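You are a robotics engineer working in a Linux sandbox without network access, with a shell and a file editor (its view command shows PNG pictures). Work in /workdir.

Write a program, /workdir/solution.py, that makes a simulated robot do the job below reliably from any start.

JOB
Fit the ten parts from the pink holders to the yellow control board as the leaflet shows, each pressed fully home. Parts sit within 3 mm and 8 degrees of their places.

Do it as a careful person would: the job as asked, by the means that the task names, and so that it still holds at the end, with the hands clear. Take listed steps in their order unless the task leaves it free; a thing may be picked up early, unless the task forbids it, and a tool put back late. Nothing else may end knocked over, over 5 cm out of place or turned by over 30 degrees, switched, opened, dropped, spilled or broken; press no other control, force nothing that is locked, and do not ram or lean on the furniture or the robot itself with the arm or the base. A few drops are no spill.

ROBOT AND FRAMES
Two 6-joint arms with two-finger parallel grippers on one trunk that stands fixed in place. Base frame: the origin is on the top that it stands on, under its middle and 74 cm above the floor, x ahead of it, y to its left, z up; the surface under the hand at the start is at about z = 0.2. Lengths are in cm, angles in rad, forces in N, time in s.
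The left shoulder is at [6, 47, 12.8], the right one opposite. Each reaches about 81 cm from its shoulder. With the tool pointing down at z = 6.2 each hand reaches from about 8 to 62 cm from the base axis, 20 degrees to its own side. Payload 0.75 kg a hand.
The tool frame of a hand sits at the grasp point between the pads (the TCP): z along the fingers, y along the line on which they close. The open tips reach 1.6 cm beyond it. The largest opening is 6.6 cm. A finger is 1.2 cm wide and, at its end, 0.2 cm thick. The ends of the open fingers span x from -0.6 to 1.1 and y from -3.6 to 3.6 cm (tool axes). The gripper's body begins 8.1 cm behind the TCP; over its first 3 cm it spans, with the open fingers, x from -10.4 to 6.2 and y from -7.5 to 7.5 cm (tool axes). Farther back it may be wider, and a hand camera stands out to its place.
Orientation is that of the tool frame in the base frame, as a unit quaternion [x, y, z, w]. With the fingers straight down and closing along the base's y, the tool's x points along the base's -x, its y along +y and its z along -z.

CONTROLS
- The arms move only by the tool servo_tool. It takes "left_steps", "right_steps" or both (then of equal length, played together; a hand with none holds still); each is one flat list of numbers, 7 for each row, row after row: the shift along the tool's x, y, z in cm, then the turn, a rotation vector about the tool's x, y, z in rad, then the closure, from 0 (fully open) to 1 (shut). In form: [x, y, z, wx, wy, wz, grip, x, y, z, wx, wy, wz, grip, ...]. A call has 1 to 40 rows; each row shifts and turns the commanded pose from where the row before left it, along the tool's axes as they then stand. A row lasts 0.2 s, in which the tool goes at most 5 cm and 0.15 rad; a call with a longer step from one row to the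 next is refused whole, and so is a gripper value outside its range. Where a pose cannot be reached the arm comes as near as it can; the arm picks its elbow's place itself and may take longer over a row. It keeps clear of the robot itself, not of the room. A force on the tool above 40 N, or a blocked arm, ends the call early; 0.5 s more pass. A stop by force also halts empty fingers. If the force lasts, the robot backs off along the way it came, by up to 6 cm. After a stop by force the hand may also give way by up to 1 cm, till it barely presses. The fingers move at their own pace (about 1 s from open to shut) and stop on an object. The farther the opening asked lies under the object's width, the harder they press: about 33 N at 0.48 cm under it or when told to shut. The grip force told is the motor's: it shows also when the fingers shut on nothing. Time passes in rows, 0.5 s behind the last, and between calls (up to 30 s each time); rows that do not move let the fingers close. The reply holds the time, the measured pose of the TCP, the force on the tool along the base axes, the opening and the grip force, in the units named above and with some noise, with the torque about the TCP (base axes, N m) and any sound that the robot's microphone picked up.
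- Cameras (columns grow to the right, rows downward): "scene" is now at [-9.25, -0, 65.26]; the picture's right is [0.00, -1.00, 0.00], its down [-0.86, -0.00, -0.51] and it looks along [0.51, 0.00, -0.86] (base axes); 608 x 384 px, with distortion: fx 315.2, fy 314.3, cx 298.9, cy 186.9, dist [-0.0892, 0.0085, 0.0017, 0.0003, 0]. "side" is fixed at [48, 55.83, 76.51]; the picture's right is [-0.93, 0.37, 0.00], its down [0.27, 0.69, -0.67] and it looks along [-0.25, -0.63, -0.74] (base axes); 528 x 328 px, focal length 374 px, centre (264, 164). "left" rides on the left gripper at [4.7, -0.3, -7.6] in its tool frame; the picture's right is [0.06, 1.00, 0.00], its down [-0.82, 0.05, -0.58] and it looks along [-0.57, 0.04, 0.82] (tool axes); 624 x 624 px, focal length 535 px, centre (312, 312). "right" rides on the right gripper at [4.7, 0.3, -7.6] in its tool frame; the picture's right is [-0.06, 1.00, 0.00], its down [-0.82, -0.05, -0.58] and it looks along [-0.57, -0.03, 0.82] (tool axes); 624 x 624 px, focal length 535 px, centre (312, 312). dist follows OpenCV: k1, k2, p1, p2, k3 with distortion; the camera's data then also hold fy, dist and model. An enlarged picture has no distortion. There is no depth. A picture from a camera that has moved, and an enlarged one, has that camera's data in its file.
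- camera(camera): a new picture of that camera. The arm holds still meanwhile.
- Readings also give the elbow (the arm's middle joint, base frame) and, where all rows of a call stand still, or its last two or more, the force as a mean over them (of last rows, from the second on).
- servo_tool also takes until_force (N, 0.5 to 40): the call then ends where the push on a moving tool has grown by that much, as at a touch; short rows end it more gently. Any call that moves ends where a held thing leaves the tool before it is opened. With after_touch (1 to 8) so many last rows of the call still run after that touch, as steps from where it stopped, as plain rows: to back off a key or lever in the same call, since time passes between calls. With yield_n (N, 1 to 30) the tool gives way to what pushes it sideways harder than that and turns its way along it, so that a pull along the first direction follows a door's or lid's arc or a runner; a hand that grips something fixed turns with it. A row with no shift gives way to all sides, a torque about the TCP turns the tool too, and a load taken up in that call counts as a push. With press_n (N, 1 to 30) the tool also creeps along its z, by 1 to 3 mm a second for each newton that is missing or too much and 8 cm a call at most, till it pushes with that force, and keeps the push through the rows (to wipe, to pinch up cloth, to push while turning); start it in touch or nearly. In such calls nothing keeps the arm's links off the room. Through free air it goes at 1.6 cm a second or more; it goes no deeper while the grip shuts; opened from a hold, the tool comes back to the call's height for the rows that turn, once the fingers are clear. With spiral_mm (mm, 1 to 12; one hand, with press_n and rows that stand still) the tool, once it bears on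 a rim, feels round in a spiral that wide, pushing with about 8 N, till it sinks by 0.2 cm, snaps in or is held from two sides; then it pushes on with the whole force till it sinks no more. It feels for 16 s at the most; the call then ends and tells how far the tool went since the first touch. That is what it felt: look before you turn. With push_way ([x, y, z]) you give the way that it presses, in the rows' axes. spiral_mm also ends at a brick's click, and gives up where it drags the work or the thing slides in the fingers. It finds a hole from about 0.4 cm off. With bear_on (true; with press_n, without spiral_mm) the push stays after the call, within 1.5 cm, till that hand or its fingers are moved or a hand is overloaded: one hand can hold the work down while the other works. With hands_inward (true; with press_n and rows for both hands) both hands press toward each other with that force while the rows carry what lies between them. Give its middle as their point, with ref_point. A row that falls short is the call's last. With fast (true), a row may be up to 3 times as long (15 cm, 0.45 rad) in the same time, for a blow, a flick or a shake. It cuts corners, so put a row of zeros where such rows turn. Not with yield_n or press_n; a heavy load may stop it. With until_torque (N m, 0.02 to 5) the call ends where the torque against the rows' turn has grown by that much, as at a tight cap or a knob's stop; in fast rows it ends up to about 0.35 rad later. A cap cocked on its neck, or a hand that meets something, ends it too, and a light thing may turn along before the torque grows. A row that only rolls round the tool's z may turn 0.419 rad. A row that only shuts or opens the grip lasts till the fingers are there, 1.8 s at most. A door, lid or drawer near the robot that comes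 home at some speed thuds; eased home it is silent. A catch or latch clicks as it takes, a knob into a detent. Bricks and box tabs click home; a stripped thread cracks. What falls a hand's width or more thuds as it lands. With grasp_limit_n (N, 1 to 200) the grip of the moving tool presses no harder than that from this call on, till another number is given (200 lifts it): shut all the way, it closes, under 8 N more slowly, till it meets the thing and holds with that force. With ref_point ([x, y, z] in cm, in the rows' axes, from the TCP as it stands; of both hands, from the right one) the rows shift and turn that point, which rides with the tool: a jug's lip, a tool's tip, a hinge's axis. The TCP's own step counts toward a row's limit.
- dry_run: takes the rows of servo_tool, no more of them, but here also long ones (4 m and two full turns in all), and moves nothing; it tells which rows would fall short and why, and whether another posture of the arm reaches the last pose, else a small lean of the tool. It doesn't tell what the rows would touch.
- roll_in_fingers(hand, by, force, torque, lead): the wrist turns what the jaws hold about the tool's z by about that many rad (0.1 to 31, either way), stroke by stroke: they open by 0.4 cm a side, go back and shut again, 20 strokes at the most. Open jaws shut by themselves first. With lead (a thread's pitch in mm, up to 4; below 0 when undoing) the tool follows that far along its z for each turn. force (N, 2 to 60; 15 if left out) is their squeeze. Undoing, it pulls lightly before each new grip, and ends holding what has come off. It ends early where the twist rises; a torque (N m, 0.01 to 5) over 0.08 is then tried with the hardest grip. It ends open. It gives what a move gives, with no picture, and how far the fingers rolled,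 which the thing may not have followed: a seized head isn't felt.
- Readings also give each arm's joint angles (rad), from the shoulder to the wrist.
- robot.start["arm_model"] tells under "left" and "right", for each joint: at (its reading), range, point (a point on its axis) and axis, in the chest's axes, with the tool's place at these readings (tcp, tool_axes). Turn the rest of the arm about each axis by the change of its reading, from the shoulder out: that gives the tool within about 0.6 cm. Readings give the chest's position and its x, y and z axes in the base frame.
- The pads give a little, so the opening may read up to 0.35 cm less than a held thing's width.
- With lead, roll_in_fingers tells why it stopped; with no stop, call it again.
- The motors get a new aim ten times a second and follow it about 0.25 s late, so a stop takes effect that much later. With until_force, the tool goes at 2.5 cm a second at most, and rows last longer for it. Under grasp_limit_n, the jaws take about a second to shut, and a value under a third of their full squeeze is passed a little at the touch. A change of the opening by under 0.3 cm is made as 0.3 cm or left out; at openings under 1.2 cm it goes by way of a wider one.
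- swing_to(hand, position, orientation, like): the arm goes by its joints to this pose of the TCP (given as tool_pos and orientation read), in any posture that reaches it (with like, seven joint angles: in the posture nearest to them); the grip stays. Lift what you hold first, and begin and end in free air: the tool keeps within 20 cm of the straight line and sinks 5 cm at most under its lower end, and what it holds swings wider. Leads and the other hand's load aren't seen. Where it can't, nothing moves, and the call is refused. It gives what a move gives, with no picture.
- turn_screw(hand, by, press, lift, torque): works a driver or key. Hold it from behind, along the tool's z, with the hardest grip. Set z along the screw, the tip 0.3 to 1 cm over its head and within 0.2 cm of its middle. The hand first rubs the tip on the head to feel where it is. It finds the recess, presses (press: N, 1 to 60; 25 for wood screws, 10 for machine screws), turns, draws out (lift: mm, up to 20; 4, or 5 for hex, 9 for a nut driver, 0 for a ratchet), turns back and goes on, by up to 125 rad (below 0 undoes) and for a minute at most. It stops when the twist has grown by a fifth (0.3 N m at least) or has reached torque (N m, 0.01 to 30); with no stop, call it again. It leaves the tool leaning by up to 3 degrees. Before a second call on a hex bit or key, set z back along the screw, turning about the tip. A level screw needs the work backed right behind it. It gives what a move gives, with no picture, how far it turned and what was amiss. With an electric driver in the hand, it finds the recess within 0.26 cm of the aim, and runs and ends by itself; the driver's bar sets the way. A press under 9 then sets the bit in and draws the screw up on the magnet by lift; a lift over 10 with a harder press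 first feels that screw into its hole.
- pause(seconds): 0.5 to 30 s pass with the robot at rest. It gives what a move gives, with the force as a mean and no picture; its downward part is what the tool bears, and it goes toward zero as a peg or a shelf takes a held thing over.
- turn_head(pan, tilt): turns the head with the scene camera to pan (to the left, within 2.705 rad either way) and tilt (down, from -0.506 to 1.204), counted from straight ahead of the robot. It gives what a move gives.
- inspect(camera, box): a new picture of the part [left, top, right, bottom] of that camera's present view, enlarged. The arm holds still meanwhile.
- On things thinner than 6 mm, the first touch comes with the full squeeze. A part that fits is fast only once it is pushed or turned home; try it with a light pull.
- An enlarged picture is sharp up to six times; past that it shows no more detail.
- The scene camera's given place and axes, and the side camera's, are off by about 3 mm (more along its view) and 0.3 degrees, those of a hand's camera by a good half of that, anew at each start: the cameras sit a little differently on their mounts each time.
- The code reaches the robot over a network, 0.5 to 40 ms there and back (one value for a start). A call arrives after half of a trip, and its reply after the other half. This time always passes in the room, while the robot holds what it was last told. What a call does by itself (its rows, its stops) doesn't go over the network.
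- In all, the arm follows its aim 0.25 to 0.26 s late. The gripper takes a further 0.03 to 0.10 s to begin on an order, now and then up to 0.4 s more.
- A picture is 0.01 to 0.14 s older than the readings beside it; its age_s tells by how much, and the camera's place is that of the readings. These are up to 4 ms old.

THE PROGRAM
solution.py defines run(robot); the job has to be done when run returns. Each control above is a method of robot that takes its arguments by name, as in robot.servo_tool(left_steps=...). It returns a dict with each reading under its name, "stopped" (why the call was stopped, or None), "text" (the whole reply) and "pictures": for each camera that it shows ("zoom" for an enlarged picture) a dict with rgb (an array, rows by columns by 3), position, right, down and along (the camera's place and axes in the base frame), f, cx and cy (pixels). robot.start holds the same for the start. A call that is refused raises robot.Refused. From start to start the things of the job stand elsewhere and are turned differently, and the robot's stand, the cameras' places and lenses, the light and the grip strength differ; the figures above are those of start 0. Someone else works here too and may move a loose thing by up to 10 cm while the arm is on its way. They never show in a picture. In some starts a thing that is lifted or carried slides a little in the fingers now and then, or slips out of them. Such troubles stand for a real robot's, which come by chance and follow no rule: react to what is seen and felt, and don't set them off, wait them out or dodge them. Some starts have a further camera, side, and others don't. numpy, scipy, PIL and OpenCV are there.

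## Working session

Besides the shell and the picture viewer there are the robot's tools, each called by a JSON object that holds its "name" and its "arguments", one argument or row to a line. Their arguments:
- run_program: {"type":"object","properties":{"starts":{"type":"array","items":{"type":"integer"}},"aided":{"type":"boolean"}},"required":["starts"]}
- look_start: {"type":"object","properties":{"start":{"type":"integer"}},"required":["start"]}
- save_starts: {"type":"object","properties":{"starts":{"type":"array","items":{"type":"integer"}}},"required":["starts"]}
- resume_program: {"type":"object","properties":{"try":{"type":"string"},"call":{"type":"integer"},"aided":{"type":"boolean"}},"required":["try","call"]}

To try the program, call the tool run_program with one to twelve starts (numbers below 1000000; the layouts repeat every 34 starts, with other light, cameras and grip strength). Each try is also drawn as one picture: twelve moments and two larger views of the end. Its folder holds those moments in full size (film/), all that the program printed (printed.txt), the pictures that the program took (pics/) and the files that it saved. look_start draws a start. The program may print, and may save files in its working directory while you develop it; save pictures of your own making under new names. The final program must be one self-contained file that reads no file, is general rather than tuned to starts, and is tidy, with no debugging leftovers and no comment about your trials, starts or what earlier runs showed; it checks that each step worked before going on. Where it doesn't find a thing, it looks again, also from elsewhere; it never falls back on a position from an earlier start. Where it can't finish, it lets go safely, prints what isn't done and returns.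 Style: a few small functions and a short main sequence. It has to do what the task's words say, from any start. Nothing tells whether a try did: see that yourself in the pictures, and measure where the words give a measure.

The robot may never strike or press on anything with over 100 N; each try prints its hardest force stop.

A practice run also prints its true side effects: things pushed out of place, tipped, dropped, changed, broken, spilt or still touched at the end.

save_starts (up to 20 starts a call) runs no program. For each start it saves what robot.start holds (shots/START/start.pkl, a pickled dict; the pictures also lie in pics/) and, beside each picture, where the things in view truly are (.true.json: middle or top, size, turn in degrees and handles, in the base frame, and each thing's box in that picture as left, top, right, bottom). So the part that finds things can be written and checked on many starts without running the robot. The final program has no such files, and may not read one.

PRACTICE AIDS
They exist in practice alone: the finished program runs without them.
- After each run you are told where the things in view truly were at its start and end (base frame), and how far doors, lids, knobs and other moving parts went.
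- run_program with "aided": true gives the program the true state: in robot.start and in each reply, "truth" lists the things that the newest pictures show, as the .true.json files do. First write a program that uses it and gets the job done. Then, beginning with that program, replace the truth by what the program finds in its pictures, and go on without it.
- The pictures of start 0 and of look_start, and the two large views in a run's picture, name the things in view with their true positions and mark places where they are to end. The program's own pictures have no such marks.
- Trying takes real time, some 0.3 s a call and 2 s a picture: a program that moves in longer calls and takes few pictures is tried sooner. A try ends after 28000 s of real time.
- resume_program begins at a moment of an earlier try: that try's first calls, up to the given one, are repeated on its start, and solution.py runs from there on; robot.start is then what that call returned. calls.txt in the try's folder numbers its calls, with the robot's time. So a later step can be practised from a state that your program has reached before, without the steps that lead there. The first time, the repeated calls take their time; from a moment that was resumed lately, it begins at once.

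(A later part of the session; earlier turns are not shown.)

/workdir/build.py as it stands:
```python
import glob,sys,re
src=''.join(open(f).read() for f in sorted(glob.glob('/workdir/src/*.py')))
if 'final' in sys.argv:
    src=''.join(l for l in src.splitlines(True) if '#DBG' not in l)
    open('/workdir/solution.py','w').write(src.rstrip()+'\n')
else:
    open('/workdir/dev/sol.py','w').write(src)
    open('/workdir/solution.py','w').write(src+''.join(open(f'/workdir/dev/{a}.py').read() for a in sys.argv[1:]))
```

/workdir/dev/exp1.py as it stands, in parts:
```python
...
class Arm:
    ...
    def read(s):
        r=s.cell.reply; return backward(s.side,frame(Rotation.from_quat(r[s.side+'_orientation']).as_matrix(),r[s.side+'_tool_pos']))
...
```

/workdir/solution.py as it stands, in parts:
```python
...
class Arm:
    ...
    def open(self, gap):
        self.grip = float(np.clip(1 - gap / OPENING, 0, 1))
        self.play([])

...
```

```bash
cd /workdir && cat src/60* src/70*
```

```text
# ---------------------------------------------------------------- the table as the cameras see it

MAP_SCALE = 6
MAP = grid(np.arange(5, 64, 1 / MAP_SCALE), np.arange(-50, 46, 1 / MAP_SCALE))
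Sighting = collections.namedtuple("Sighting", "evidence quality pose part place")


class Chart:
    """The table as from above, at one height, pieced together from views that share an eye."""

    def __init__(self, views, height):
        self.eye, self.height = views[0].eye, height
        points = np.dstack([MAP, np.full(MAP.shape[:2], height)])
        self.image = np.zeros(points.shape, "f4")
        for view in views:
            pixels = view.pixels(points)
            self.image[view.inside(pixels)] = view.colours(pixels)[view.inside(pixels)]

    def cover(self, solids):
        """The cells in which these solids, or nothing at all, appear."""
        mask = (self.image.sum(2) == 0).astype("u1")
        for _, corners, _ in solids:
            cells = (on_ray(self.eye, corners, self.height)[:, :2] - MAP[0, 0]) * MAP_SCALE
            cv2.fillConvexPoly(mask, cv2.convexHull(cells.round().astype("i4")), 1)
        return cv2.dilate(mask, np.ones((3, 3)))

    def outlines(self, mask, least):
        """The outlines, in cm, of a mask's regions that are larger than `least`."""
        contours = cv2.findContours(mask.astype("u1"), cv2.RETR_EXTERNAL, cv2.CHAIN_APPROX_SIMPLE)[0]
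        return [(MAP[0, 0] + contour[:, 0] / MAP_SCALE).astype("f4") for contour in contours
                if cv2.contourArea(contour) > least * MAP_SCALE**2]

    def candidates(self, part, solids, count):
        """The places, likeliest first, at which something of the part's colour stands out that is none of the solids."""
        paints = part.shape.paint[:2 if part.name == "display" else 1]
        alike = [solid for solid in solids if solid[0] == "paper" or likeness(np.array(PAINT[solid[0]]), paints[0]) > 0.3]
        like = np.max([likeness(self.image, paint) for paint in paints], axis=0)
        like *= novelty(self.image, MAP_SCALE) * (1 - self.cover(alike))
        score = cv2.GaussianBlur(like, (0, 0), 0.7 * MAP_SCALE) - cv2.blur(like, (7 * MAP_SCALE,) * 2)
        places, least = [], max(0.05, score.max() / 5)
        while len(places) < count and score.max() > least:
            column, row = cv2.minMaxLoc(score)[3]
            places.append(np.array([*MAP[row, column], self.height]))
            cv2.circle(score, (column, row), int(2.5 * MAP_SCALE), 0, -1)
        return places


def find_holders(views):
    chart, solids = Chart(views, HOLDER_HEIGHT), []
    red, green, blue = chart.image.transpose(2, 0, 1)
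    for outline in chart.outlines((red > 1.17 * green) & (blue > 0.85 * green) & (red < 1.7 * green) & (red > 90), 80):
        centre, size, angle = cv2.minAreaRect(outline)
        T = frame(rot(z=np.radians(angle) + PI / 2 * (size[1] > size[0])), [centre[0] + 0.3, centre[1], MAT])
        view = min(views, key=lambda view: norm(view.pixels(T[:3, 3]) - view.size / 2))
        T = fit(HOLDER, T, view, (1, 1, 0.02, 0.003, 0.003, 0.1), (12, 8, 5, 3))
        dbg.say("holder", T[:3, 3], np.degrees(rotvec(T)[2]), size) #DBG
        solids += placed(HOLDER.solids, T)
    return solids


def find_leaflets(views, board):
    """Wedges that lean back from the long edges, behind the board, at which paper meets the darker mats."""
    light = Chart(views, MAT).image.min(2)
    before = np.roll(cv2.dilate(light, np.ones((1, 11))), 7, axis=1)
    step = np.clip(np.roll(cv2.blur(light, (3, 1)), -3, axis=1) - before, 0, 40) - 14
    step = np.where(before > 0, step, 0) - 50 * (MAP[..., 0] < board[0, 3] + 13).astype("f4")
    solids = []
    for _ in range(2):
        options = []
        for slope in np.arange(-0.16, 0.17, 0.02):
            sheared = cv2.remap(step, ((MAP - MAP[0, 0] + MAP[..., ::-1] * [slope, 0]) * MAP_SCALE).astype("f4"), None, cv2.INTER_LINEAR)
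            sums = cv2.blur(np.pad(sheared, ((18 * MAP_SCALE,) * 2, (0, 0))), (1, 42 * MAP_SCALE), borderType=cv2.BORDER_CONSTANT)
            _, best, _, cell = cv2.minMaxLoc(sums)
            options.append((best, slope, *MAP[0, 0] + np.array(cell) / MAP_SCALE - [0, 18]))
        best, slope, x, middle = max(options)
        dbg.say("leaflet", best, x + slope * middle, middle, np.degrees(slope)) #DBG
        if best > 2:
            solids.append(("paper", np.array([[x + slope * y + back, y, z] for y in (middle - 21.7, middle + 21.7)
                                              for back, z in ((0, 0), (12, 27), (21, 0))]), 0.0))
            step[np.abs(MAP[..., 1] - middle) < 22] = -14
    return solids


def find_bystanders(views):
    """Prisms round the things on the green mat, which belong to another job."""
    chart = Chart(views, 0.8)
    red, green, blue = chart.image.transpose(2, 0, 1)
    bare = (green > 1.35 * red) & (green > 1.1 * blue)
    inside = np.zeros(bare.shape, "u1")
    for outline in chart.outlines(bare, 150):
        cv2.fillConvexPoly(inside, cv2.convexHull(((outline - MAP[0, 0]) * MAP_SCALE).astype("i4")), 1)
    things = cv2.morphologyEx(cv2.erode(inside, np.ones((7, 7))) & ~bare, cv2.MORPH_OPEN, np.ones((5, 5)))
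    return [("paper", np.array([[*corner, z] for corner in cv2.boxPoints(cv2.minAreaRect(outline)) for z in (0, 2.4)]), 0.0)
            for outline in chart.outlines(things, 1.5)]


class Cell:
    """The robot and what is known of the table."""

    def __init__(self, robot, parts):
        self.robot, self.reply, self.parts = robot, robot.start, parts
        self.board, self.correction, self.gain = None, np.eye(4), np.ones(3)
        self.scenery, self.bystanders, self.loose, self.fitted = [], [], {}, []
        self.sightings, self.mistakes = [], []
        self.arms = {side: Arm(self, side) for side in SHOULDERS}
        self.rebuild()

    def rebuild(self):
        """Gathers all that is in the way."""
        self.fixed = ROBOT_BULK + self.scenery + (placed(BOARD_BULK, self.board) if self.board is not None else [])
        for part in self.fitted:
            self.fixed += placed(part.bulk, self.board @ part.seat)
        loose = [solid for part, T in self.loose.items() for solid in placed(part.bulk, T)]
        self.world = Shape(self.fixed + self.bystanders + loose, 0.7)

    def view(self, target, zoom):
        local = apply(inv(self.correction @ camera_pose(self.overview)), target)
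        reply = self.robot.inspect(camera="scene", box=zoom_box(self.overview, local, zoom))
        picture = reply["pictures"]["zoom"]
        view = View(picture, self.correction @ camera_pose(picture), self.gain)
        dbg.shot(view, picture, reply, None) #DBG
        return view

    def photograph(self):
        """Views of the whole table, with both arms out of the way."""
        for arm in self.arms.values():
            arm.park()
        return [self.view(np.array([x, y, 0]), 2.3) for x in (18, 44) for y in (-24, 20)]

    def find_board(self):
        self.reply = self.robot.turn_head(pan=0.0, tilt=1.0)
        self.overview = self.robot.camera(camera="scene")["pictures"]["scene"]
        chart = Chart(self.photograph(), BOARD_HEIGHT)
        yellow = (chart.image[..., :2].min(2) > 2 * chart.image[..., 2] + 15).astype("f4")
        column, row = cv2.minMaxLoc(cv2.blur(yellow, (14 * MAP_SCALE, 22 * MAP_SCALE)))[3]
        T = shift(*MAP[row, column], BOARD_HEIGHT)
        for _ in range(2):
            view = self.view(T[:3, 3], 4)
            T, share = fit_board(view, T, 48)
            self.gain = self.gain * white_balance(view, T)
        dbg.draw("board", view, [(BOARD, T)], share, self.gain, T[:3, 3]) #DBG
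        if share < 0.25:
            raise Setback("the control board is not to be seen")
        self.board = frame(rot(z=rotvec(T)[2]), on_ray(view.eye, T[:3, 3], BOARD_HEIGHT))
        self.correction = self.board @ inv(T) @ self.correction
        self.survey()

    def survey(self):
        """Takes new pictures of the table. Each thing on it is put down as the part that explains it best."""
        views = self.photograph()
        self.scenery, self.bystanders, self.loose = find_holders(views) + find_leaflets(views, self.board), [], {}
        self.rebuild()
        chart = Chart(views, 1.2)
        self.sightings = sorted((self.sight(part, place) for part in self.parts if part not in self.fitted
                                 for place in chart.candidates(part, self.fixed, 5)), key=lambda seen: -seen.evidence)
        taken = []
        for seen in self.sightings:
            place = apply(seen.pose, seen.part.middle)
            if seen.quality > 0.05 and seen.part not in self.loose and not self.mistaken(seen.part, place) and all(
                    norm(place - other) > 1.5 for other in taken):
                self.loose[seen.part] = seen.pose
                taken.append(place)
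        self.bystanders = [solid for solid in find_bystanders(views)
                           if all(norm(solid[1].mean(0) - place) > 2.5 for place in taken)]
        self.rebuild()
        dbg.stock(self, chart) #DBG

    def sight(self, part, place):
        """How the part would lie if it were the thing at this place; known already where nothing has moved."""
        for seen in self.sightings:
            if seen.part is part and norm(seen.place - place) < 0.3:
                return seen
        view = self.view(place, 6)
        view.blockers = [(self.world, np.eye(4))]
        seen = Sighting(*search(part, view, place, self.world, part.rests)[0], part, place)
        dbg.draw("sighting " + part.name, view, [(part.shape, seen.pose)], seen.evidence, seen.quality, place, dbg.error(view, part, seen.pose)) #DBG
        return seen

    def mistaken(self, part, place):
        """Whether a closer look has shown that the part is not at this place."""
        return any(other is part and norm((place - spot)[:2]) < 1.2 for other, spot in self.mistakes)

    def nearest_arm(self, place):
        return min(self.arms.values(), key=lambda arm: norm(place - SHOULDERS[arm.side]))


# ---------------------------------------------------------------- choosing grasps and poses

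Grasp = collections.namedtuple("Grasp", "cost tool width opening")
Meeting = collections.namedtuple("Meeting", "cost grasp pose")
BY_THE_TABLE = 8.0


def grasps(part, toward, limit):
    """Ways to pinch the part, cheapest first, with the tool at most `limit` off a direction in the part's frame."""
    half, found = part.body / 2, []
    sides = [(spin[:3, 0], part.body[0]) for spin in part.spins] if part.round else [
        (sign * axis, width) for axis, width in zip(np.eye(3)[:2], part.body) for sign in (1, -1)]
    for closing, width in sides + [(sign * UP, 2 * (part.body[2] - part.middle[2])) for sign in (1, -1)]:
        if abs(closing @ toward) > np.sin(min(limit, 0.7)):
            continue
        centre = part.middle if closing[2] else half[2] * UP
        face = face_points(part, closing)
        straight = unit(toward - closing * (closing @ toward))
        for tilt in np.arange(-4, 5) * 0.2:
            approach = rot(*closing * tilt) @ straight
            off = np.arccos(np.clip(approach @ toward, -1, 1))
            if off > limit:
                continue
            R = np.c_[np.cross(closing, approach), closing, approach]
            deep, wide = [np.min(half / (np.abs(R[:, k]) + 1e-6)) for k in (2, 0)]
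            for depth, aside in itertools.product({min(deep - short, 2 - deep) for short in (0.1, 0.22, 0.35, 0.55, 0.8, 1.2)}, (0, -0.45, 0.45)):
                across, behind = np.abs(face @ R[:, 0] - aside * wide), depth - face @ approach
                area = 0.01 * np.count_nonzero((behind > 0) & (across < 0.6 + 0.3 * behind)) * (1 + part.round)
                cost = 2.5 * abs(closing[2]) + 1.2 * off + 1.5 * max(0, 1.2 - area) + 0.2 * (deep - depth) + abs(aside)
                tool = frame(R, centre + (depth - TIP) * approach + (aside * wide - 0.25) * R[:, 0])
                found += [Grasp(cost + extra, tool, width, round(min(width + spare, OPENING), 1))
                          for spare, extra in ((1.4, 0), (0.7, 0.5)) if area > 0.3]
    return sorted(found, key=lambda grasp: grasp.cost)


def face_points(part, closing):
    """Points, a millimetre apart and counted from its middle, of the face on which a pad can bear."""
    first = np.array([1.0, 0, 0]) if closing[2] else UP
    axes = np.array([first, np.cross(closing, first)])
    half = np.abs(axes) @ part.body / 2 - 0.08
    if part.round:
        half = np.array([half[0] * (0.7 if closing[2] else 1), 0.7 if closing[2] else 0.3])
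    return grid(*(np.arange(0.05 - extent, extent, 0.1) for extent in half)).reshape(-1, 2) @ axes


def strain(arm, T, margin=0.0):
    """The cost of an awkward posture."""
    q = arm.solve(T) - arm.offset
    room = leeway(arm.side, q)
    return np.inf if room < 0.02 + margin else 4 * max(0, 0.15 - room) + 3 * max(0, 0.85 - q[2]) + 2 * max(0, 0.6 - q[4])


def tightness(gap, least, ample):
    """The cost of passing this close."""
    return np.inf if gap < least else 1.5 * max(0, ample - gap) / (ample - least)


def plan_insertion(arm, part, tool, width, margin=0.0):
    """The cost of seating the part with this grasp, and the seat, in the turn that suits best."""
    best, slant = (np.inf, None), np.arccos(np.clip(-tool[2, 2], -1, 1))
    lever = norm(apply(tool, [0.25, 0, 1.0])[:2])
    for spin in part.spins if slant < 0.7 - margin else ():
        seat = arm.cell.board @ part.seat @ spin
        T = seat @ tool
        facing_out = unit(part.seat[:2, 3] + [0.01, 0]) @ -T[:2, 0]
        cost = 1.5 * slant + lever + strain(arm, T, margin) + strain(arm, shift(z=4) @ T, margin) + 0.2 * (1 + facing_out)
        if cost < best[0]:
            cost += tightness(clearance(hand_shape(round(width + 0.8, 1)), T, arm.cell.world), margin - 0.03, 0.45)
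            best = (cost, seat) if cost < best[0] else best
    return best


def receiving_grasps(arm, part):
    """The grasps from above with which this arm can seat the part, cheapest first."""
    found = [grasp._replace(cost=grasp.cost + plan_insertion(arm, part, grasp.tool, grasp.width, 0.08)[0])
             for grasp in grasps(part, -UP, 0.45) if norm(apply(grasp.tool, [0.25, 0, 1.0])[:2]) < 0.4]
    return sorted((grasp for grasp in found if grasp.cost < np.inf), key=lambda grasp: grasp.cost)


def plan_meeting(giver, tool, width, offers, margin=0.0):
    """The taker's grasp and the part's pose for handing it over low above the free table, or None."""
    taker, hand, usable = giver.other, hand_shape(round(width, 1)), []
    for offer in offers:
        if len(usable) < 4 or offer.cost < sorted(grasp.cost for grasp in usable)[3]:
            gap = min(clearance(hand_shape(offer.opening), inv(tool) @ offer.tool @ shift(z=-back), hand) for back in (0, 1.5))
            usable += [offer._replace(cost=offer.cost + tightness(gap, 0.03, 0.4))] * bool(gap > 0.03 + 2 * margin)
    inward, options = -np.sign(SHOULDERS[giver.side][1]) * PI / 2, []
    for offer in sorted(usable, key=lambda grasp: grasp.cost)[:4]:
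        for swing, slant, roll in itertools.product((-1, -0.6, 0, 0.6, 1), (0.45, 0.8, 1.15, 1.5), np.arange(12) * PI / 6):
            R = rot(z=inward + swing) @ rot(y=PI - slant) @ rot(z=roll) @ tool[:3, :3].T
            facing = R @ offer.tool[:3, 2]
            if facing[2] < 0.15 and facing[1] * inward < 0.1:
                for x, z in ((15, 9), (17, 14), (22, 18)):
                    T = frame(R, (x, 0, z))
                    cost = offer.cost + 0.08 * z + strain(giver, T @ tool, margin) + strain(taker, T @ offer.tool, margin)
                    options += [Meeting(cost, offer, T)] * bool(cost < np.inf)
    for meeting in sorted(options, key=lambda option: option.cost)[:60]:
        poses = [(arm, meeting.pose @ grip @ shift(z=-back))
                 for arm, grip in ((giver, tool), (taker, meeting.grasp.tool)) for back in (0, 5)]
        if all(arm.leeway(T) > 0.03 + margin and apply(T, hand.corners)[:, 2].min() > 3
               and clearance(hand, T, arm.cell.world) > 2 for arm, T in poses):
            return meeting
    return None


def plan_pick(arm, part, T):
    """The best grasp of a loose part, or None; its cost counts the whole way to the socket."""
    floor = np.clip(apply(T, part.shape.corners)[:, 2].min(), MAT - 0.4, MAT)
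    offers, options = None, []
    for grasp in grasps(part, T[:3, :3].T @ -UP, 0.85):
        if len(options) >= 80 or (options and grasp.cost > min(option.cost for option in options) + 2):
            break
        tool, hand = T @ grasp.tool, hand_shape(grasp.opening)
        cost = grasp.cost + tightness(apply(tool, hand.corners)[:, 2].min() - floor, 0.04, 0.05)
        cost += cost < np.inf and strain(arm, tool) + strain(arm, tool @ shift(z=-5))
        if cost < np.inf:
            gap = min(clearance(hand, tool @ shift(z=-back), arm.cell.world) for back in (0, 1.5, 4))
            cost += tightness(gap, -0.1, 0.5) + 20 * max(0, 0.12 - gap)
        options += [grasp._replace(cost=cost)] * bool(cost < np.inf)
    best, tried = None, []
    for grasp in sorted(options, key=lambda option: option.cost):
        if (best and grasp.cost + 1 > best.cost) or len(tried) == 10:
            break
        if any(norm(difference(grasp.tool, other) * [1, 1, 1, 1.5, 1.5, 1.5]) < 0.4 for other in tried):
            continue
        tried.append(grasp.tool)
        rest = plan_insertion(arm, part, grasp.tool, grasp.width, 0.08)[0]
        if rest == np.inf:
            offers = receiving_grasps(arm.other, part) if offers is None else offers
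            meeting = plan_meeting(arm, grasp.tool, grasp.width, offers, 0.06)
            rest = 1 + meeting.cost if meeting else np.inf
        grasp = grasp._replace(cost=grasp.cost + min(rest, BY_THE_TABLE))
        best = grasp if best is None or grasp.cost < best.cost else best
    return best


def best_pick(cell, part, T):
    """The arm that had best take the part and its grasp; no grasp if neither can get at it."""
    plans = [(arm, grasp) for arm in cell.arms.values() if (grasp := plan_pick(arm, part, T))]
    dbg.say("plans", [(arm.side, round(float(grasp.cost), 1)) for arm, grasp in plans]) #DBG
    return min(plans, key=lambda plan: plan[1].cost, default=(cell.nearest_arm(T[:3, 3]), None))


def plan_parking(arm, part, held):
    """The tool pose that lays the held part on the free table where both arms reach it, not upside down if possible."""
    cell, hand, options = arm.cell, hand_shape(round(min(arm.gap + 1.2, OPENING), 1)), []
    spots = np.array([[x, y, 3.0] for x in (12, 15, 18, 21) for y in range(-16, 17, 4)])
    crowding = np.maximum(0, 5.5 - np.minimum(cell.world.distance(spots), cell.world.distance(spots - 2.5 * UP)))
    crowding += 0.08 * np.abs(spots[:, 1]) + 0.1 * np.abs(spots[:, 0] - 16)
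    for up in {tuple(np.round(spin[:3, :3] @ up, 2)) for up in part.lies for spin in part.spins}:
        for i, yaw in itertools.product(np.argsort(crowding)[:5], np.arange(12) * PI / 6):
            T = resting(part, rot(z=yaw) @ raising(up), spots[i], MAT) @ inv(held)
            drop = max(0, MAT - apply(T, hand.corners)[:, 2].min())
            T = shift(z=drop) @ T
            cost = crowding[i] + 3 * drop + np.arccos(np.clip(-T[2, 2], -1, 1)) + 3 * max(0, -up[2])
            options.append((cost + strain(arm, T) + strain(arm, shift(z=4) @ T) + strain(arm, T @ shift(z=-4)), T))
    for cost, T in sorted(options, key=lambda option: option[0]):
        if cost < np.inf and clearance(hand, T, cell.world) > 1:
            return T
    raise Setback(f"no room to lay the {part.name} down")
```

```bash
cd /workdir && cat src/80* src/90*
```

```text
# ---------------------------------------------------------------- finding and taking a part

class Track:
    """Where a part is, and the evidence gathered so far for that pose and for each of its twins."""

    def __init__(self, part, pose):
        self.part, self.pose, self.votes = part, pose, np.zeros(len(part.twins))
        self.width, self.quality = None, 0.0

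    def update(self, view, spread, anchor=np.eye(4), vote=True):
        """Refines the pose, which is kept relative to the anchor, and tells how well the view bears it out."""
        part = self.part
        T, patch = follow(part, anchor @ self.pose, view, spread, anchor[:3, :3])
        if vote and part.twins[1:]:
            poses = [fit(part.shape, T @ twin, view, spread, (4, 3), axes=anchor[:3, :3]) for twin in part.twins]
            self.votes += [patch.evidence(pose) for pose in poses]
            T, self.votes = poses[self.votes.argmax()], np.roll(self.votes, -self.votes.argmax())
        self.pose, self.quality = inv(anchor) @ T, patch.quality(T)
        dbg.draw("track " + part.name, view, [(part.shape, T)], self.quality, self.votes[1:] - self.votes[0], dbg.error(view, part, T)) #DBG
        return self.quality


def scout(cell, part):
    """Looks over the table with the hand cameras for a part that the scene camera does not show."""
    near_board = [apply(cell.board, [x, y, -2]) for x, y in ((9, 7), (9, -7), (0, 13), (0, -13), (0, 0))]
    for spot in near_board + [np.array([x, y, 0.5]) for y in (-36, -16, 4, 24) for x in (14, 30, 46)]:
        arm = cell.nearest_arm(spot)
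        arm.other.park()
        arm.open(OPENING)
        try:
            arm.look(spot, np.arctan2(*(cell.board[:3, 3] - spot)[1::-1]), slant=0.2, distance=24)
        except Setback:
            continue
        view = arm.view()
        known = cell.world.solids + [("paper", corners, 0) for _, corners, _ in placed(view.blockers[0][0].solids, view.tool)]
        view.blockers.append((cell.world, np.eye(4)))
        for place in Chart([view], 1.2).candidates(part, known, 3):
            evidence, quality, T = search(part, view, place, cell.world, part.rests)[0]
            dbg.draw("scout " + part.name, view, [(part.shape, T)], evidence, quality, place, dbg.error(view, part, T)) #DBG
            if quality > 0.1 and not cell.mistaken(part, apply(T, part.middle)):
                return T
    cell.mistakes = [mistake for mistake in cell.mistakes if mistake[0] is not part]
    raise Setback(f"the {part.name} is nowhere to be seen")


def guess_pose(cell, part):
    """The likeliest pose of a loose part, which from here on no longer counts as being in the way."""
    guess = cell.loose.pop(part, None)
    cell.rebuild()
    if guess is not None:
        return guess
    others = [apply(T, other.middle) for other, T in cell.loose.items()]
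    for seen in cell.sightings:
        place = apply(seen.pose, seen.part.middle)
        if seen.part is part and seen.quality > -0.15 and not cell.mistaken(part, place) and all(
                norm(place - other) > 1.5 for other in others):
            return seen.pose
    return scout(cell, part)


def close_view(arm, part, T, heading):
    place = apply(T, part.middle)
    arm.look(place, heading, points=apply(T, part.shape.corners))
    view = arm.view(place, 1.6)
    view.blockers.append((arm.cell.world, np.eye(4)))
    return view


def examine(arm, part, guess):
    """Looks at a loose part from two sides and tells how it lies."""
    cell, place, spread = arm.cell, apply(guess, part.middle), (0.3, 0.3, 0.3, 0.08, 0.08, 0.08)
    arm.other.park()
    arm.open(OPENING)
    along = place - SHOULDERS[arm.side] if abs(guess[2, 2]) > 0.9 else guess[:3, 2]
    first = close_view(arm, part, guess, np.arctan2(along[1], along[0]) + 0.5)
    found = search(part, first, place, cell.world, part.rests)
    if found[0][1] < 0.3:
        found = sorted(found + search(part, first, place, cell.world, ASKEW), key=lambda entry: -entry[0])
    dbg.draw("examine " + part.name, first, [(part.shape, found[0][2])], found[0][1], np.array([f[0] for f in found[:5]]), dbg.error(first, part, found[0][2])) #DBG
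    if found[0][1] > 0.03:
        second = close_view(arm, part, found[0][2], np.arctan2(first.pose[1, 2], first.pose[0, 2]) + 2.2)
        again = [(evidence, *follow(part, T, second, spread)) for evidence, _, T in found[:6]]
        track = Track(part, max(again, key=lambda entry: entry[0] + entry[2].evidence(entry[1]))[1])
        track.update(second, spread)
        if min(track.update(first, spread), track.update(second, spread, vote=False)) > 0.06:
            return track
    cell.mistakes.append((part, place))
    raise Setback(f"the {part.name} is not where it seemed to be")


def squared(part, held):
    """The nearest pose in the fingers in which the gripped faces lie flat on the pads."""
    across = held[1, :3]
    k = np.abs(across).argmax()
    normal = unit(across * ([1, 1, 0] if part.round and k < 2 else np.eye(3)[k]))
    return held @ shift(*part.middle) @ turn(*np.cross(normal, across)) @ shift(*-part.middle)


def close_in(arm, track, grasp, anchor):
    """Brings the open hand round the part, looking at it again on the way, and shuts it."""
    part, pose = track.part, track.pose
    arm.travel(anchor() @ pose @ grasp.tool @ shift(z=-5))
    arm.open(grasp.opening)
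    for back, spread in ((5, 0.45), (2.2, 0.2)):
        arm.settle(anchor() @ pose @ grasp.tool @ shift(z=-back), 0.3)
        view = arm.view()
        view.blockers.append((arm.cell.world, np.eye(4)))
        if track.update(view, (spread, spread, spread, 0.05, 0.05, 0.05), anchor()) < 0.03:
            raise Setback(f"lost sight of the {part.name}")
        pose = min((track.pose @ twin for twin in part.twins), key=lambda T: norm(rotvec(inv(T) @ pose)))
    arm.settle(anchor() @ pose @ grasp.tool, 0.12, pace=0.6)
    dbg.say("grasp", difference(arm.pose(), anchor() @ pose @ grasp.tool)) #DBG
    held = squared(part, inv(arm.pose()) @ anchor() @ track.pose)
    held[1, 3] -= apply(held, part.middle)[1]
    arm.open(0)
    dbg.say("gap", arm.gap, grasp.width) #DBG
    if not max(0.08, grasp.width - 0.55) < arm.gap < grasp.width + 0.4:
        arm.open(grasp.opening)
        raise Setback(f"missed the {part.name}")
    track.pose, track.width, track.quality, arm.held = held, grasp.width, np.inf, track


def check_hold(arm, view=None):
    """Measures anew how the part sits in the fingers, and seeks it more widely where it may have slid."""
    track, part, spread = arm.held, arm.held.part, (0.15, 0.15, 0.15, 0.006, 0.06, 0.006)
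    if arm.gap < 0.06:
        arm.held = None
        raise Setback(f"the {part.name} has slipped out")
    view, before = view or arm.view(), track.quality
    track.pose = squared(part, track.pose)
    if track.update(view, spread, view.tool, vote=before == np.inf) < 0.8 * before:
        T = view.tool @ track.pose
        patch = Patch(part, view, apply(T, part.middle), 1.2)
        slid = [patch.slide(view.tool @ shift(z=1 + z) @ turn(y=pitch) @ shift(z=-1) @ track.pose, view.tool[:3, 2])
                for pitch in np.arange(-0.75, 0.8, 0.15) for z in (-0.4, 0, 0.4, 0.8)]
        poses = [fit(part.shape, pose, view, spread, axes=view.tool[:3, :3]) for _, pose in sorted(slid, key=lambda s: -s[0])[:4]]
        best = max(poses, key=patch.evidence)
        if patch.evidence(best) > patch.evidence(T) + 1.5:
            dbg.say("SLID", patch.evidence(best), patch.evidence(T), difference(inv(view.tool) @ best, track.pose)) #DBG
            track.pose = inv(view.tool) @ best
            track.update(view, spread, view.tool, vote=False)
    dbg.say("held", track.pose[:3, 3], arm.gap) #DBG
    if track.quality < 0.0 or abs(arm.gap - track.width) > 0.6:
        raise Setback(f"the {part.name} sits askew in the fingers")


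def back_off(arm, distance):
    """Draws the hand back along its fingers."""
    arm.glide(arm.pose() @ shift(z=-distance), learn=False)


def lift(arm, height):
    """Raises the hand, leaning to or from the shoulder where the arm needs the room."""
    T = arm.pose()
    outward = unit(np.r_[(T[:3, 3] - SHOULDERS[arm.side])[:2], 0])
    goals = [shift(*UP * height + outward * lean * height) @ T for lean in (0, 0.4, -0.4, 0.8, -0.8)]
    arm.glide(max(goals, key=lambda goal: min(arm.leeway(goal), 0.02)), 1.5, learn=False)


def pick(cell, part):
    """Takes a loose part; returns the arm that holds it."""
    guess = guess_pose(cell, part)
    track = examine(best_pick(cell, part, guess)[0], part, guess)
    arm, grasp = best_pick(cell, part, track.pose)
    dbg.plan(cell, part, track.pose) #DBG
    if not grasp:
        raise Setback(f"no way to get at the {part.name}")
    dbg.say("pick", arm.side, grasp.cost, grasp.width, grasp.opening, grasp.tool[:3, 2], grasp.tool[:3, 3]) #DBG
    arm.other.park()
    close_in(arm, track, grasp, lambda: np.eye(4))
    back_off(arm, 3)
    lift(arm, 4)
    check_hold(arm)
    return arm


def let_go(arm, spare, distance):
    arm.held = None
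    arm.open(min(OPENING, arm.gap + spare))
    back_off(arm, distance)


def put_down(arm):
    goal = plan_parking(arm, arm.held.part, arm.held.pose)
    dbg.say("PUT DOWN", arm.held.part.name, goal[:3, 3], goal[:3, 2], (goal @ arm.held.pose)[2, :3]) #DBG
    arm.travel(shift(z=4) @ goal)
    arm.glide(shift(z=1.5) @ goal)
    arm.glide(shift(z=-0.15) @ goal, 0.5, learn=False)
    let_go(arm, 1.2, 4)
    lift(arm, 3)


def hand_over(giver, meeting):
    taker, track = giver.other, giver.held
    giver.travel(meeting.pose @ inv(track.pose))
    check_hold(giver)
    close_in(taker, track, meeting.grasp, giver.pose)
    let_go(giver, 1.6, 5)
    check_hold(taker)
    giver.park()
    return taker


# ---------------------------------------------------------------- seating a part

def see_board(cell, view, without):
    """The board's pose in a view, in which the fitted parts other than one count as hiding it."""
    view.blockers += [(part.shape, cell.board @ part.seat) for part in cell.fitted if part is not without]
    board, share = fit_board(view, cell.board, 12)
    dbg.state['share'] = share #DBG
    return board


class Approach:
    """Steers the tip of a held part onto its socket."""

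    def __init__(self, arm, seat):
        self.arm, self.seat, self.part = arm, seat, arm.held.part
        self.trim, self.fix = np.zeros(3), np.zeros(3)

    def sight(self):
        """Sees the board and the held part together; returns the way from the socket's mouth to the tip."""
        arm, part, view = self.arm, self.part, self.arm.view()
        check_hold(arm, view)
        T = view.tool @ arm.held.pose
        view.blockers.append((part.shape, T))
        self.seen = see_board(arm.cell, view, part) @ inv(arm.cell.board) @ self.seat
        self.tip, self.ray = apply(arm.held.pose, part.tip), apply(T, part.tip) - view.eye
        error = apply(T, part.tip) - apply(self.seen, part.tip + part.stroke * UP) + self.fix
        dbg.say("seat", dbg.state['share'], difference(self.seen, self.seat)[:3], "off", error, np.degrees(rotvec(inv(self.seen) @ T))) #DBG
        return error

    def hover(self, aside, height):
        goal = shift(*aside + self.trim - self.fix) @ self.seen @ shift(z=self.part.stroke + height) @ inv(self.arm.held.pose)
        if self.arm.leeway(goal) < -0.1 or norm(self.trim) > 1.5 or not self.arm.glide(goal, 0.4, learn=False):
            raise Setback(f"the {self.part.name} cannot be brought over its socket")
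        return self.sight() - aside - height * UP

    def lower(self, aside, height, tolerance):
        """Comes down till the tip hovers close to the aim, then lets it sink. Tells how far under the mouth it got."""
        for attempt in range(6):
            self.hover(aside, 1.0)
            error = self.hover(aside, height)
            self.trim -= error * (0.8 if norm(error[:2]) > 0.2 else 0.4)
            if norm(error[:2]) < tolerance + 0.012 * attempt:
                break
        self.arm.dive(error[2] + 1.6 * height, 6, self.tip)
        depth = -self.sight()[2]
        dbg.say("DIVE", aside[:2], attempt, error, depth, self.arm.cell.reply[self.arm.side + "_contact_force"]) #DBG
        return depth

    def enter(self):
        """Touches down beside the hole, which tells the depth that the camera judges poorly, then finds the hole."""
        self.sight()
        self.trim -= 0.8 * self.hover(np.zeros(3), 1.6)
        self.fix = np.clip(self.lower(-0.55 * self.seat[:3, 1], 0.45, 0.15), -0.35, 0.35) * self.ray / self.ray[2]
        for aside in ((0, 0), (0, 0), (0.1, 0), (-0.1, 0), (0, 0.08), (0, -0.08), (0.2, 0), (-0.2, 0), (0, 0)):
            depth = self.lower(self.arm.pose()[:3, :2] @ aside * [1, 1, 0], 0.25, 0.06)
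            if 0.04 < depth < 0.25:
                self.arm.push(17, self.tip)
                depth = -self.sight()[2]
                dbg.say("DIVE2", depth) #DBG
            if depth > 0.18:
                return
        raise Setback(f"the {self.part.name} does not go in")


def insert(arm, seat):
    """Puts the held part into its socket, presses it and lets go. Tells whether it snapped home."""
    track = arm.held
    arm.travel(seat @ shift(z=track.part.stroke + 2.8) @ inv(track.pose))
    dbg.checkpoint(arm.cell, 'hover' + str(arm.cell.parts.index(track.part))) #DBG
    approach = Approach(arm, seat)
    approach.enter()
    snapped = arm.press((17, 22, 27, 32, 36), approach.tip)
    let_go(arm, 1.0, 4)
    return snapped


def standing(cell, view, part):
    """How far a part stands above its seat; None if the view does not show it in its socket."""
    board = see_board(cell, view, part)
    view.blockers.append((BOARD, board))
    seat = board @ part.seat
    patch = Patch(part, view, apply(seat, part.middle), 1.0)
    T = max((seat @ shift(z=z) for z in np.arange(-0.1, part.stroke + 0.1, 0.05)), key=lambda T: patch.score(T)[0])
    T = fit(part.shape, T, view, (0.03, 0.03, 0.3, 0.02, 0.02, 0.02), (5, 3, 3))
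    dbg.draw("STANDING " + part.name, view, [(part.shape, T)], difference(T, seat)[2], patch.quality(T), difference(T, seat)) #DBG
    return (T - seat)[2, 3] if patch.quality(T) > 0.1 and norm((T - seat)[:2, 3]) < 0.2 else None


def tamp(cell, part, proud, forces):
    """Presses on top of a part with the shut fingertips. Returns the arm and whether the part snapped home."""
    tip, top = np.array([0.25, 0, TIP]), cell.board @ part.seat @ shift(z=part.body[2] + proud)
    options = [(strain(arm, T) + strain(arm, shift(z=4) @ T) + norm(lean) + tightness(clearance(hand_shape(0.0), T, cell.world), 0, 1), arm, T)
               for arm in cell.arms.values() for yaw in (-PI / 2, PI / 2) for lean in itertools.product((0, -0.3, 0.3), repeat=2)
               for T in [top @ turn(*lean) @ turn(z=yaw) @ frame(DOWN) @ shift(*-tip)]]
    _, arm, goal = min(options, key=lambda option: option[0])
    arm.other.park()
    arm.travel(shift(z=3) @ goal)
    arm.open(0)
    goal = see_board(cell, arm.view(), None) @ inv(cell.board) @ goal
    for height in (1.2, 0.4):
        arm.settle(shift(z=height) @ goal, 0.1, pace=0.4)
    arm.dive(0.6, 6, tip)
    snapped = arm.press(forces, tip)
    back_off(arm, 3)
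    arm.open(OPENING)
    return arm, snapped


def secure(arm, part, snapped):
    """Sees to it that a part in its socket is fully home. Tells whether it is in its socket at all."""
    for forces in ((20, 28, 35), (25, 48), (25, 60), ()):
        proud = standing(arm.cell, arm.view(), part)
        if proud is None:
            return False
        if proud < 0.25 and (snapped or len(forces) < 3):
            arm.cell.fitted.append(part)
            arm.cell.rebuild()
            lift(arm, 4)
            return True
        if forces:
            arm, snapped = tamp(arm.cell, part, proud, forces)
    raise Setback(f"the {part.name} does not go fully home")


def found_in_socket(cell, part):
    """Whether the part is in its socket already, as after a slip; it is then pressed home."""
    seat = cell.board @ part.seat
    if standing(cell, cell.view(seat[:3, 3], 6), part) is None:
        return False
    arm = cell.nearest_arm(seat[:3, 3])
    arm.open(OPENING)
    arm.look(seat[:3, 3], 0.0, distance=15)
    return secure(arm, part, False)


# ---------------------------------------------------------------- the job

def fit_part(cell, part):
    cell.survey()
    dbg.checkpoint(cell, f"part{cell.parts.index(part)}_{dbg.state['calls']}") #DBG
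    if part not in cell.loose and found_in_socket(cell, part):
        return
    arm = pick(cell, part)
    seat = plan_insertion(arm, part, inv(arm.held.pose), arm.held.width)[1]
    if seat is None:
        meeting = plan_meeting(arm, inv(arm.held.pose), arm.held.width, receiving_grasps(arm.other, part))
        if meeting:
            dbg.say("meeting", meeting.cost, meeting.grasp.width, meeting.grasp.tool[:3, 2], meeting.grasp.tool[:3, 3], meeting.pose[:3, 3]) #DBG
            arm = hand_over(arm, meeting)
            seat = plan_insertion(arm, part, inv(arm.held.pose), arm.held.width)[1]
    if seat is None:
        raise Setback(f"the {part.name} has to be taken anew from the table")
    if not secure(arm, part, insert(arm, seat)):
        raise Setback(f"the {part.name} is not in its socket")


def clear_hands(cell):
    """Lays down what is held and parks both arms, the empty hand first."""
    for arm in sorted(cell.arms.values(), key=lambda arm: arm.held is not None):
        for _ in range(3):
            try:
                arm.bias = SAG
                if arm.held:
                    lift(arm, 4)
                    put_down(arm)
                elif arm.room(arm.pose(), arm.hand) < 3:
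                    let_go(arm, 1.0, 4)
                    lift(arm, 3)
                arm.park()
                break
            except (Setback, cell.robot.Refused) as trouble:
                print("While clearing the hands:", trouble)
                dbg.say("SETBACK while clearing", trouble) #DBG


def persist(cell, step, attempts):
    """Tries a step till it works; tells whether it did."""
    for _ in range(attempts):
        try:
            step()
            return True
        except Exception as trouble:
            print("Setback:", trouble)
            dbg.trouble(trouble) #DBG
            clear_hands(cell)
    return False


def run(robot):
    cell = Cell(robot, parts_in_order())
    cell, resumed = dbg.begin(globals(), robot) #DBG
    set_up = [cell.find_board] + [arm.calibrate for arm in cell.arms.values()]
    set_up = set_up * (not resumed) #DBG
    if all(persist(cell, step, 3) for step in set_up):
        for part in cell.parts * 2:
            if part not in cell.fitted:
                persist(cell, functools.partial(fit_part, cell, part), 10)
    clear_hands(cell)
    missing = [part.name for part in cell.parts if part not in cell.fitted]
    print("Not done: " + ", ".join(missing) if missing else "All ten parts are fitted.")
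```

```bash
cd /workdir && cat dev/dbg.py dev/log.sh dev/seat.sh dev/ov.py dev/t_plan.py; ls dev runs | tail -80
```

```text
import numpy as np, cv2, os, pickle, time, sys
np.set_printoptions(suppress=True,precision=2,linewidth=200)
state=dict(n=0,pic=0,truth=None,calls=0,t=0,t0=time.time(),last=None); ON=True; SAVE=True
def fmt(a):
    if isinstance(a,(float,np.floating)): return f'{a:.2f}'
    return str(a)
def say(*a):
    line=f"[{state['calls']} {state['t']:.0f}s {time.time()-state['t0']:.0f}r] "+' '.join(fmt(x) for x in a)
    if SAVE: open('dbg.txt','a').write(line+'\n')
    else: print(line)
def moved(arm):
    r=arm.cell.reply; state['t']=r['time_s']
    head=r['text'].split('time_s')[0].strip()
    extra=[l for l in r['text'].splitlines() if not l.startswith(('time_s','left','right','chest','head pan','stops so far','stopped in'))]
    if SAVE: open('joints.txt','a').write(' '.join(map(str,[state['calls'],int(arm.side=='left'),*arm.aim,*(arm.joints()-arm.offset),*r[arm.side+'_contact_force'],*r[arm.side+'_ft_torque']]))+'\n')
    if r['stopped'] or extra: say('REPLY',arm.side,r['stopped'],extra)
def shot(view,picture,reply,arm):
    state['pic']+=1; view.rgb=picture['rgb']; view.id=state['calls']; view.picture=picture; view.arm=arm
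    view.truth=reply.get('truth')
def draw(tag,view,things,*a):
    say(f'#{state["n"]}',tag,*a)
    if not ON: return
    import __main__
    from sol import visible_edges,apply
    shape,T=things[0]; u=view.pixels(apply(T,shape.corners)); lo,hi=u.min(0),u.max(0)
    c=(lo+hi)/2; half=max((hi-lo).max()*.75,40)
    if half>250: c,half=view.size/2,max(view.size)/2
    S=400; k=S/2/half; M=np.array([[k,0,S/2-k*c[0]],[0,k,S/2-k*c[1]]])
    img=cv2.warpAffine(np.clip(view.image[...,::-1]*1.15,0,255).astype('u1'),M,(S,S),flags=cv2.INTER_LINEAR)
    for (shape,T),col in zip(things,((255,0,255),(255,255,0),(0,255,255))):
        for p in view.pixels(apply(T,visible_edges(shape,T,view)[0]))@M[:,:2].T+M[:,2]: cv2.circle(img,tuple(np.round(p*8).astype(int)),5,col,-1,cv2.LINE_AA,3)
    lab=f'{state["n"]} {tag} '+' '.join(fmt(x) for x in a[:2])
    cv2.putText(img,lab,(3,14),0,.45,(0,0,0),3); cv2.putText(img,lab,(3,14),0,.45,(0,255,255),1)
    os.makedirs('ov',exist_ok=True); cv2.imwrite(f'ov/{state["n"]:03d}.jpg',img)
    if SAVE:
        p={k:v for k,v in view.picture.items() if k!='rgb'}; arm=view.arm
        rec=dict(tag=tag,picture=p,jpg=cv2.imencode('.png',view.rgb)[1],pose=view.pose,gain=view.image.mean((0,1))/view.rgb.mean((0,1)),T=[t for _,t in things],args=a,truth=view.truth,
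          blockers=[(s.solids,t) for s,t in view.blockers],side=arm and arm.side,gap=arm and arm.gap,tool=getattr(view,'tool',None),joints=getattr(view,'joints',None),id=view.id)
        pickle.dump(rec,open(f'ov/{state["n"]:03d}.pkl','wb'))
    state['n']+=1
KEY={'green fuse':'green blade','red fuse':'red blade','orange fuse':'orange blade','relay K1':'relay','relay K2':'relay','controller card':'card','green plug':'green term','grey plug':'grey term','display':'display','knob':'knob'}
def error(view,part,T):
    if not view.truth: return ''
    c=T[:3,:3]@part.middle+T[:3,3]; ts=[t for t in view.truth if KEY[part.name] in t['name']]
    if not ts: return 'no truth'
    t=min(ts,key=lambda t:np.linalg.norm(c-t['centre'])); yaw=np.degrees(np.arctan2(-T[1,1],-T[0,1]))
    return f"true {t['centre']} err {c-t['centre']} yaw {(yaw-t['yaw']+180)%360-180:.0f} tilt {np.degrees(np.arccos(np.clip(T[2,2],-1,1))):.0f}/{t['tilt']}"

class Proxy:
    def __init__(s,robot): s._r=robot; s.start=robot.start; s.Refused=robot.Refused
    def __getattr__(s,name):
        f=getattr(s._r,name)
        def call(**k):
            r=f(**k); state['calls']+=1; state['last']=r
            if r.get('truth'): state['truth']=r['truth']
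            return r
        return call
def checkpoint(cell,tag):
    import copy
    def plain(v):
        n=type(v).__name__
        if n=='Part': return ('@part',v.name)
        if n=='Track': return ('@track',{k:plain(x) for k,x in v.__dict__.items()})
        if n=='Shape': return ('@shape',v.solids)
        if n=='View': return None
        if n=='Sighting': return ('@sighting',[plain(x) for x in v])
        if n=='tuple' and len(v)==2 and type(v[0]).__name__=='Part': return ('@pair',[plain(x) for x in v])
        if n in('dict','defaultdict','Counter'): return ('@dict',[(plain(k),plain(x)) for k,x in v.items()],n)
        if n=='list': return [plain(x) for x in v]
        return v
    d=dict(cell={k:plain(v) for k,v in cell.__dict__.items() if k not in('robot','arms','parts','world','views')},
      arms={s:{k:plain(v) for k,v in a.__dict__.items() if k!='cell'} for s,a in cell.arms.items()},calls=state['calls'],n=state['n'],start=cell.robot.start)
    pickle.dump(d,open(f'ck_{tag}.pkl','wb')); say('CK',tag,'call',state['calls']); open('/workdir/dev/ck_index.txt','a').write(f"{cell.reply['time_s']}|{cell.reply['left_tool_pos']}|{cell.reply['right_tool_pos']}|{os.path.abspath(f'ck_{tag}.pkl')}\n")
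def restore(g,robot,path=None):
    import collections
    if not path:
        st=robot.start; rows=[l.strip().split('|') for l in open('/workdir/dev/ck_index.txt')]
        rows=[r for r in rows if os.path.exists(r[3]) and os.path.dirname(r[3]).split('_')[-1]==os.getcwd().split('_')[-1] and not os.path.dirname(r[3])==os.getcwd()]
        path=min(rows,key=lambda r:abs(float(r[0])-st['time_s'])*.1+np.abs(np.array(eval(r[1]))-st['left_tool_pos']).sum()+np.abs(np.array(eval(r[2]))-st['right_tool_pos']).sum())[3]; print('resumed',path)
    d=pickle.load(open(path,'rb'))
    parts=g['parts_in_order'](); by={p.name:p for p in parts}
    def full(v):
        if isinstance(v,tuple) and len(v)>1 and isinstance(v[0],str) and v[0][0]=='@':
            if v[0]=='@part': return by[v[1]]
            if v[0]=='@sighting': return g['Sighting'](*[full(x) for x in v[1]])
            if v[0]=='@pair': return tuple(full(x) for x in v[1])
            if v[0]=='@shape': return g['Shape'](v[1],.5)
            if v[0]=='@dict':
                r={full(k):full(x) for k,x in v[1]}
                return r if v[2]=='dict' else collections.Counter(r) if v[2]=='Counter' else collections.defaultdict(list,r)
            t=g['Track'].__new__(g['Track']); t.__dict__.update({k:full(x) for k,x in v[1].items()}); return t
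        if isinstance(v,list): return [full(x) for x in v]
        return v
    class R: start=d['start']
    cell=g['Cell'](R,parts); cell.robot=robot
    if robot is not None: robot.start=d['start']
    cell.__dict__.update({k:full(v) for k,v in d['cell'].items()})
    for s,a in cell.arms.items(): a.__dict__.update({k:full(v) for k,v in d['arms'][s].items()})
    state['calls'],state['n']=d['calls'],d['n']; cell.rebuild()
    return cell
def begin(g,robot):
    """returns (cell, resumed)"""
    resumed=robot.start.get('time_s',1)>0.5; robot=Proxy(robot)
    return (restore(g,robot),True) if resumed else (g['Cell'](robot,g['parts_in_order']()),False)

def trouble(e):
    import traceback
    say('SETBACK',e)
    if type(e).__name__!='Setback': say('CRASH',traceback.format_exc()); print(traceback.format_exc()[-600:])
def stock(cell,chart):
    from sol import apply,MAP,MAP_SCALE,on_ray
    class V: truth=state['truth']
    bad=[]
    for p in cell.parts:
        if p in cell.fitted: continue
        if p not in cell.loose: bad.append(p.name+':none')
    say('stock',{p.name:tuple(float(x) for x in apply(T,p.middle).round(1)) for p,T in cell.loose.items()},bad,len(cell.bystanders))
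    img=np.clip(chart.image[...,::-1],0,255).astype('u1').copy()
    for _,c,_ in cell.world.solids:
        u=((on_ray(chart.eye,c,chart.height)[:,:2]-MAP[0,0])*MAP_SCALE).round().astype('i4'); cv2.polylines(img,[cv2.convexHull(u)],True,(255,0,255),1)
    os.makedirs('ov',exist_ok=True); cv2.imwrite(f"ov/chart{state['calls']:04d}.jpg",img.transpose(1,0,2)[::-1,::-1])
def plan(cell,part,T):
    if SAVE: pickle.dump(dict(part=part.name,T=T,world=cell.world.solids,board=cell.board,arms={s:(a.offset,a.base) for s,a in cell.arms.items()}),open(f"plan{state['calls']:04d}.pkl",'wb'))
#!/bin/bash
# usage: log.sh RUN [from-line] : prints debug log without calibration noise
d=$(ls -d /workdir/runs/$1* | head -1); grep -v -e adjust -e calibrate -e leaflet -e holder -e sighting $d/dbg.txt | sed 's/  */ /g; s/\[ /[/g; s/np.float64//g' | cut -c1-230 | tail -n +${2:-1}
#!/bin/bash
for r in "$@"; do for d in /workdir/runs/$r*; do echo == $d; grep -e DIVE -e push -e REPLY -e SEATED -e SETBACK $d/dbg.txt | sed 's/  */ /g; s/\[ /[/g; s/^\[\([0-9]*\) [^]]*\]/\1/; s/np.float[0-9]*//g; s/\(\.[0-9][0-9]\)[0-9]*/\1/g' | cut -c1-170; done; done
"""usage: ov.py RUN n n-m ...  -> tmp/a.png"""
import sys; sys.path.insert(0,'/workdir/dev')
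from show import *
d=rundir(sys.argv[1]); ids=[]
for a in sys.argv[2:]:
    if a[0].isdigit(): ids+=list(range(int(a.split('-')[0]),int(a.split('-')[-1])+1))
    else: ids+=[int(l.split('#')[1].split()[0]) for l in open(d+'/dbg.txt') if '#' in l and a in l]
ims=[cv2.imread(f'{d}/ov/{i:03d}.jpg') for i in ids]; ims=[i for i in ims if i is not None]
if len(ims)>20: ims=[cv2.resize(i,(266,266),interpolation=cv2.INTER_AREA) for i in ims]
cv2.imwrite('/workdir/tmp/a.png',montage(ims,min(len(ims),4 if len(ims)<=12 else 5 if len(ims)<=20 else 7)))
import sys,time; sys.path.insert(0,'/workdir/dev')
import dbg; dbg.SAVE=False
from sol import *
import sol
def fresh(bx=27.6,by=-1.8):
    import pickle
    class R: start=pickle.load(open('/workdir/shots/0/start.pkl','rb'))
    cell=Cell(R,parts_in_order()); cell.board=shift(bx,by,BOARD_HEIGHT)
    for a in cell.arms.values():
        T=PARKED[a.side]; cell.reply=dict(cell.reply,**{a.side+'_tool_pos':T[:3,3],a.side+'_orientation':Rotation.from_matrix(T[:3,:3]).as_quat()})
    return cell
if __name__=='__main__':
    dbg.say=lambda *a:None
    rng=np.random.default_rng(0)
    for bx,by in ((27.6,-1.8),(32.6,-1.8),(32.6,-11.8)):
        cell=fresh(bx,by); print(bx,by)
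        for k,part in enumerate(cell.parts):
            cell.fitted=cell.parts[:k]; cell.rebuild(); out=[]; t=time.time()
            offers={s:receiving_grasps(a,part) for s,a in cell.arms.items()}
            for up in part.lies[::2] if len(part.lies)>3 else part.lies[-2:]:
                T=resting(part,rot(z=rng.uniform(0,7))@raising(up),np.array([15,0,0]),MAT)
                out.append(f"{up}:"+'/'.join(f'{g.cost:.1f}' if g else '-' for g in [plan_pick(a,part,T) for a in cell.arms.values()]))
            print(' ',part.name,[round(float(o[0].cost),1) if o else None for o in offers.values()],' '.join(out).replace(', ',','),f'{time.time()-t:.0f}s',flush=True)
dev:
__pycache__
ba.py
ba_board.py
ck_index.txt
common.py
crops.py
dbg.py
e_ba.py
e_fine.py
e_ins.py
e_one.py
e_survey.py
e_two.py
e_wob.py
exp1.py
exp2.py
kin.py
lib0.py
log.sh
ov.py
parts0.py
plot.py
rec.py
resume.txt
seat.sh
show.py
sol.py
t_plan.py
t_search.py
vis0.py

runs:
002_start1
004_start0
005_start0
006_start0
007_start0
008_start1
008_start10
008_start11
008_start12
008_start2
008_start3
008_start4
008_start5
008_start6
008_start7
008_start8
008_start9
009_start0
010_start0
011_start0
012_start0
013_start0
014_start0
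015_start0
015_start1
015_start3
016_start0
016_start1
016_start3
016_start5
017_start0
018_start0
019_start0
020_start0
021_start0
022_start0
023_start3
024_start1
025_start1
026_start3
027_start0
```

```bash
cd /workdir && python3 build.py && python3 -c "import ast;ast.parse(open('solution.py').read())"
```

```text
(no output)
```

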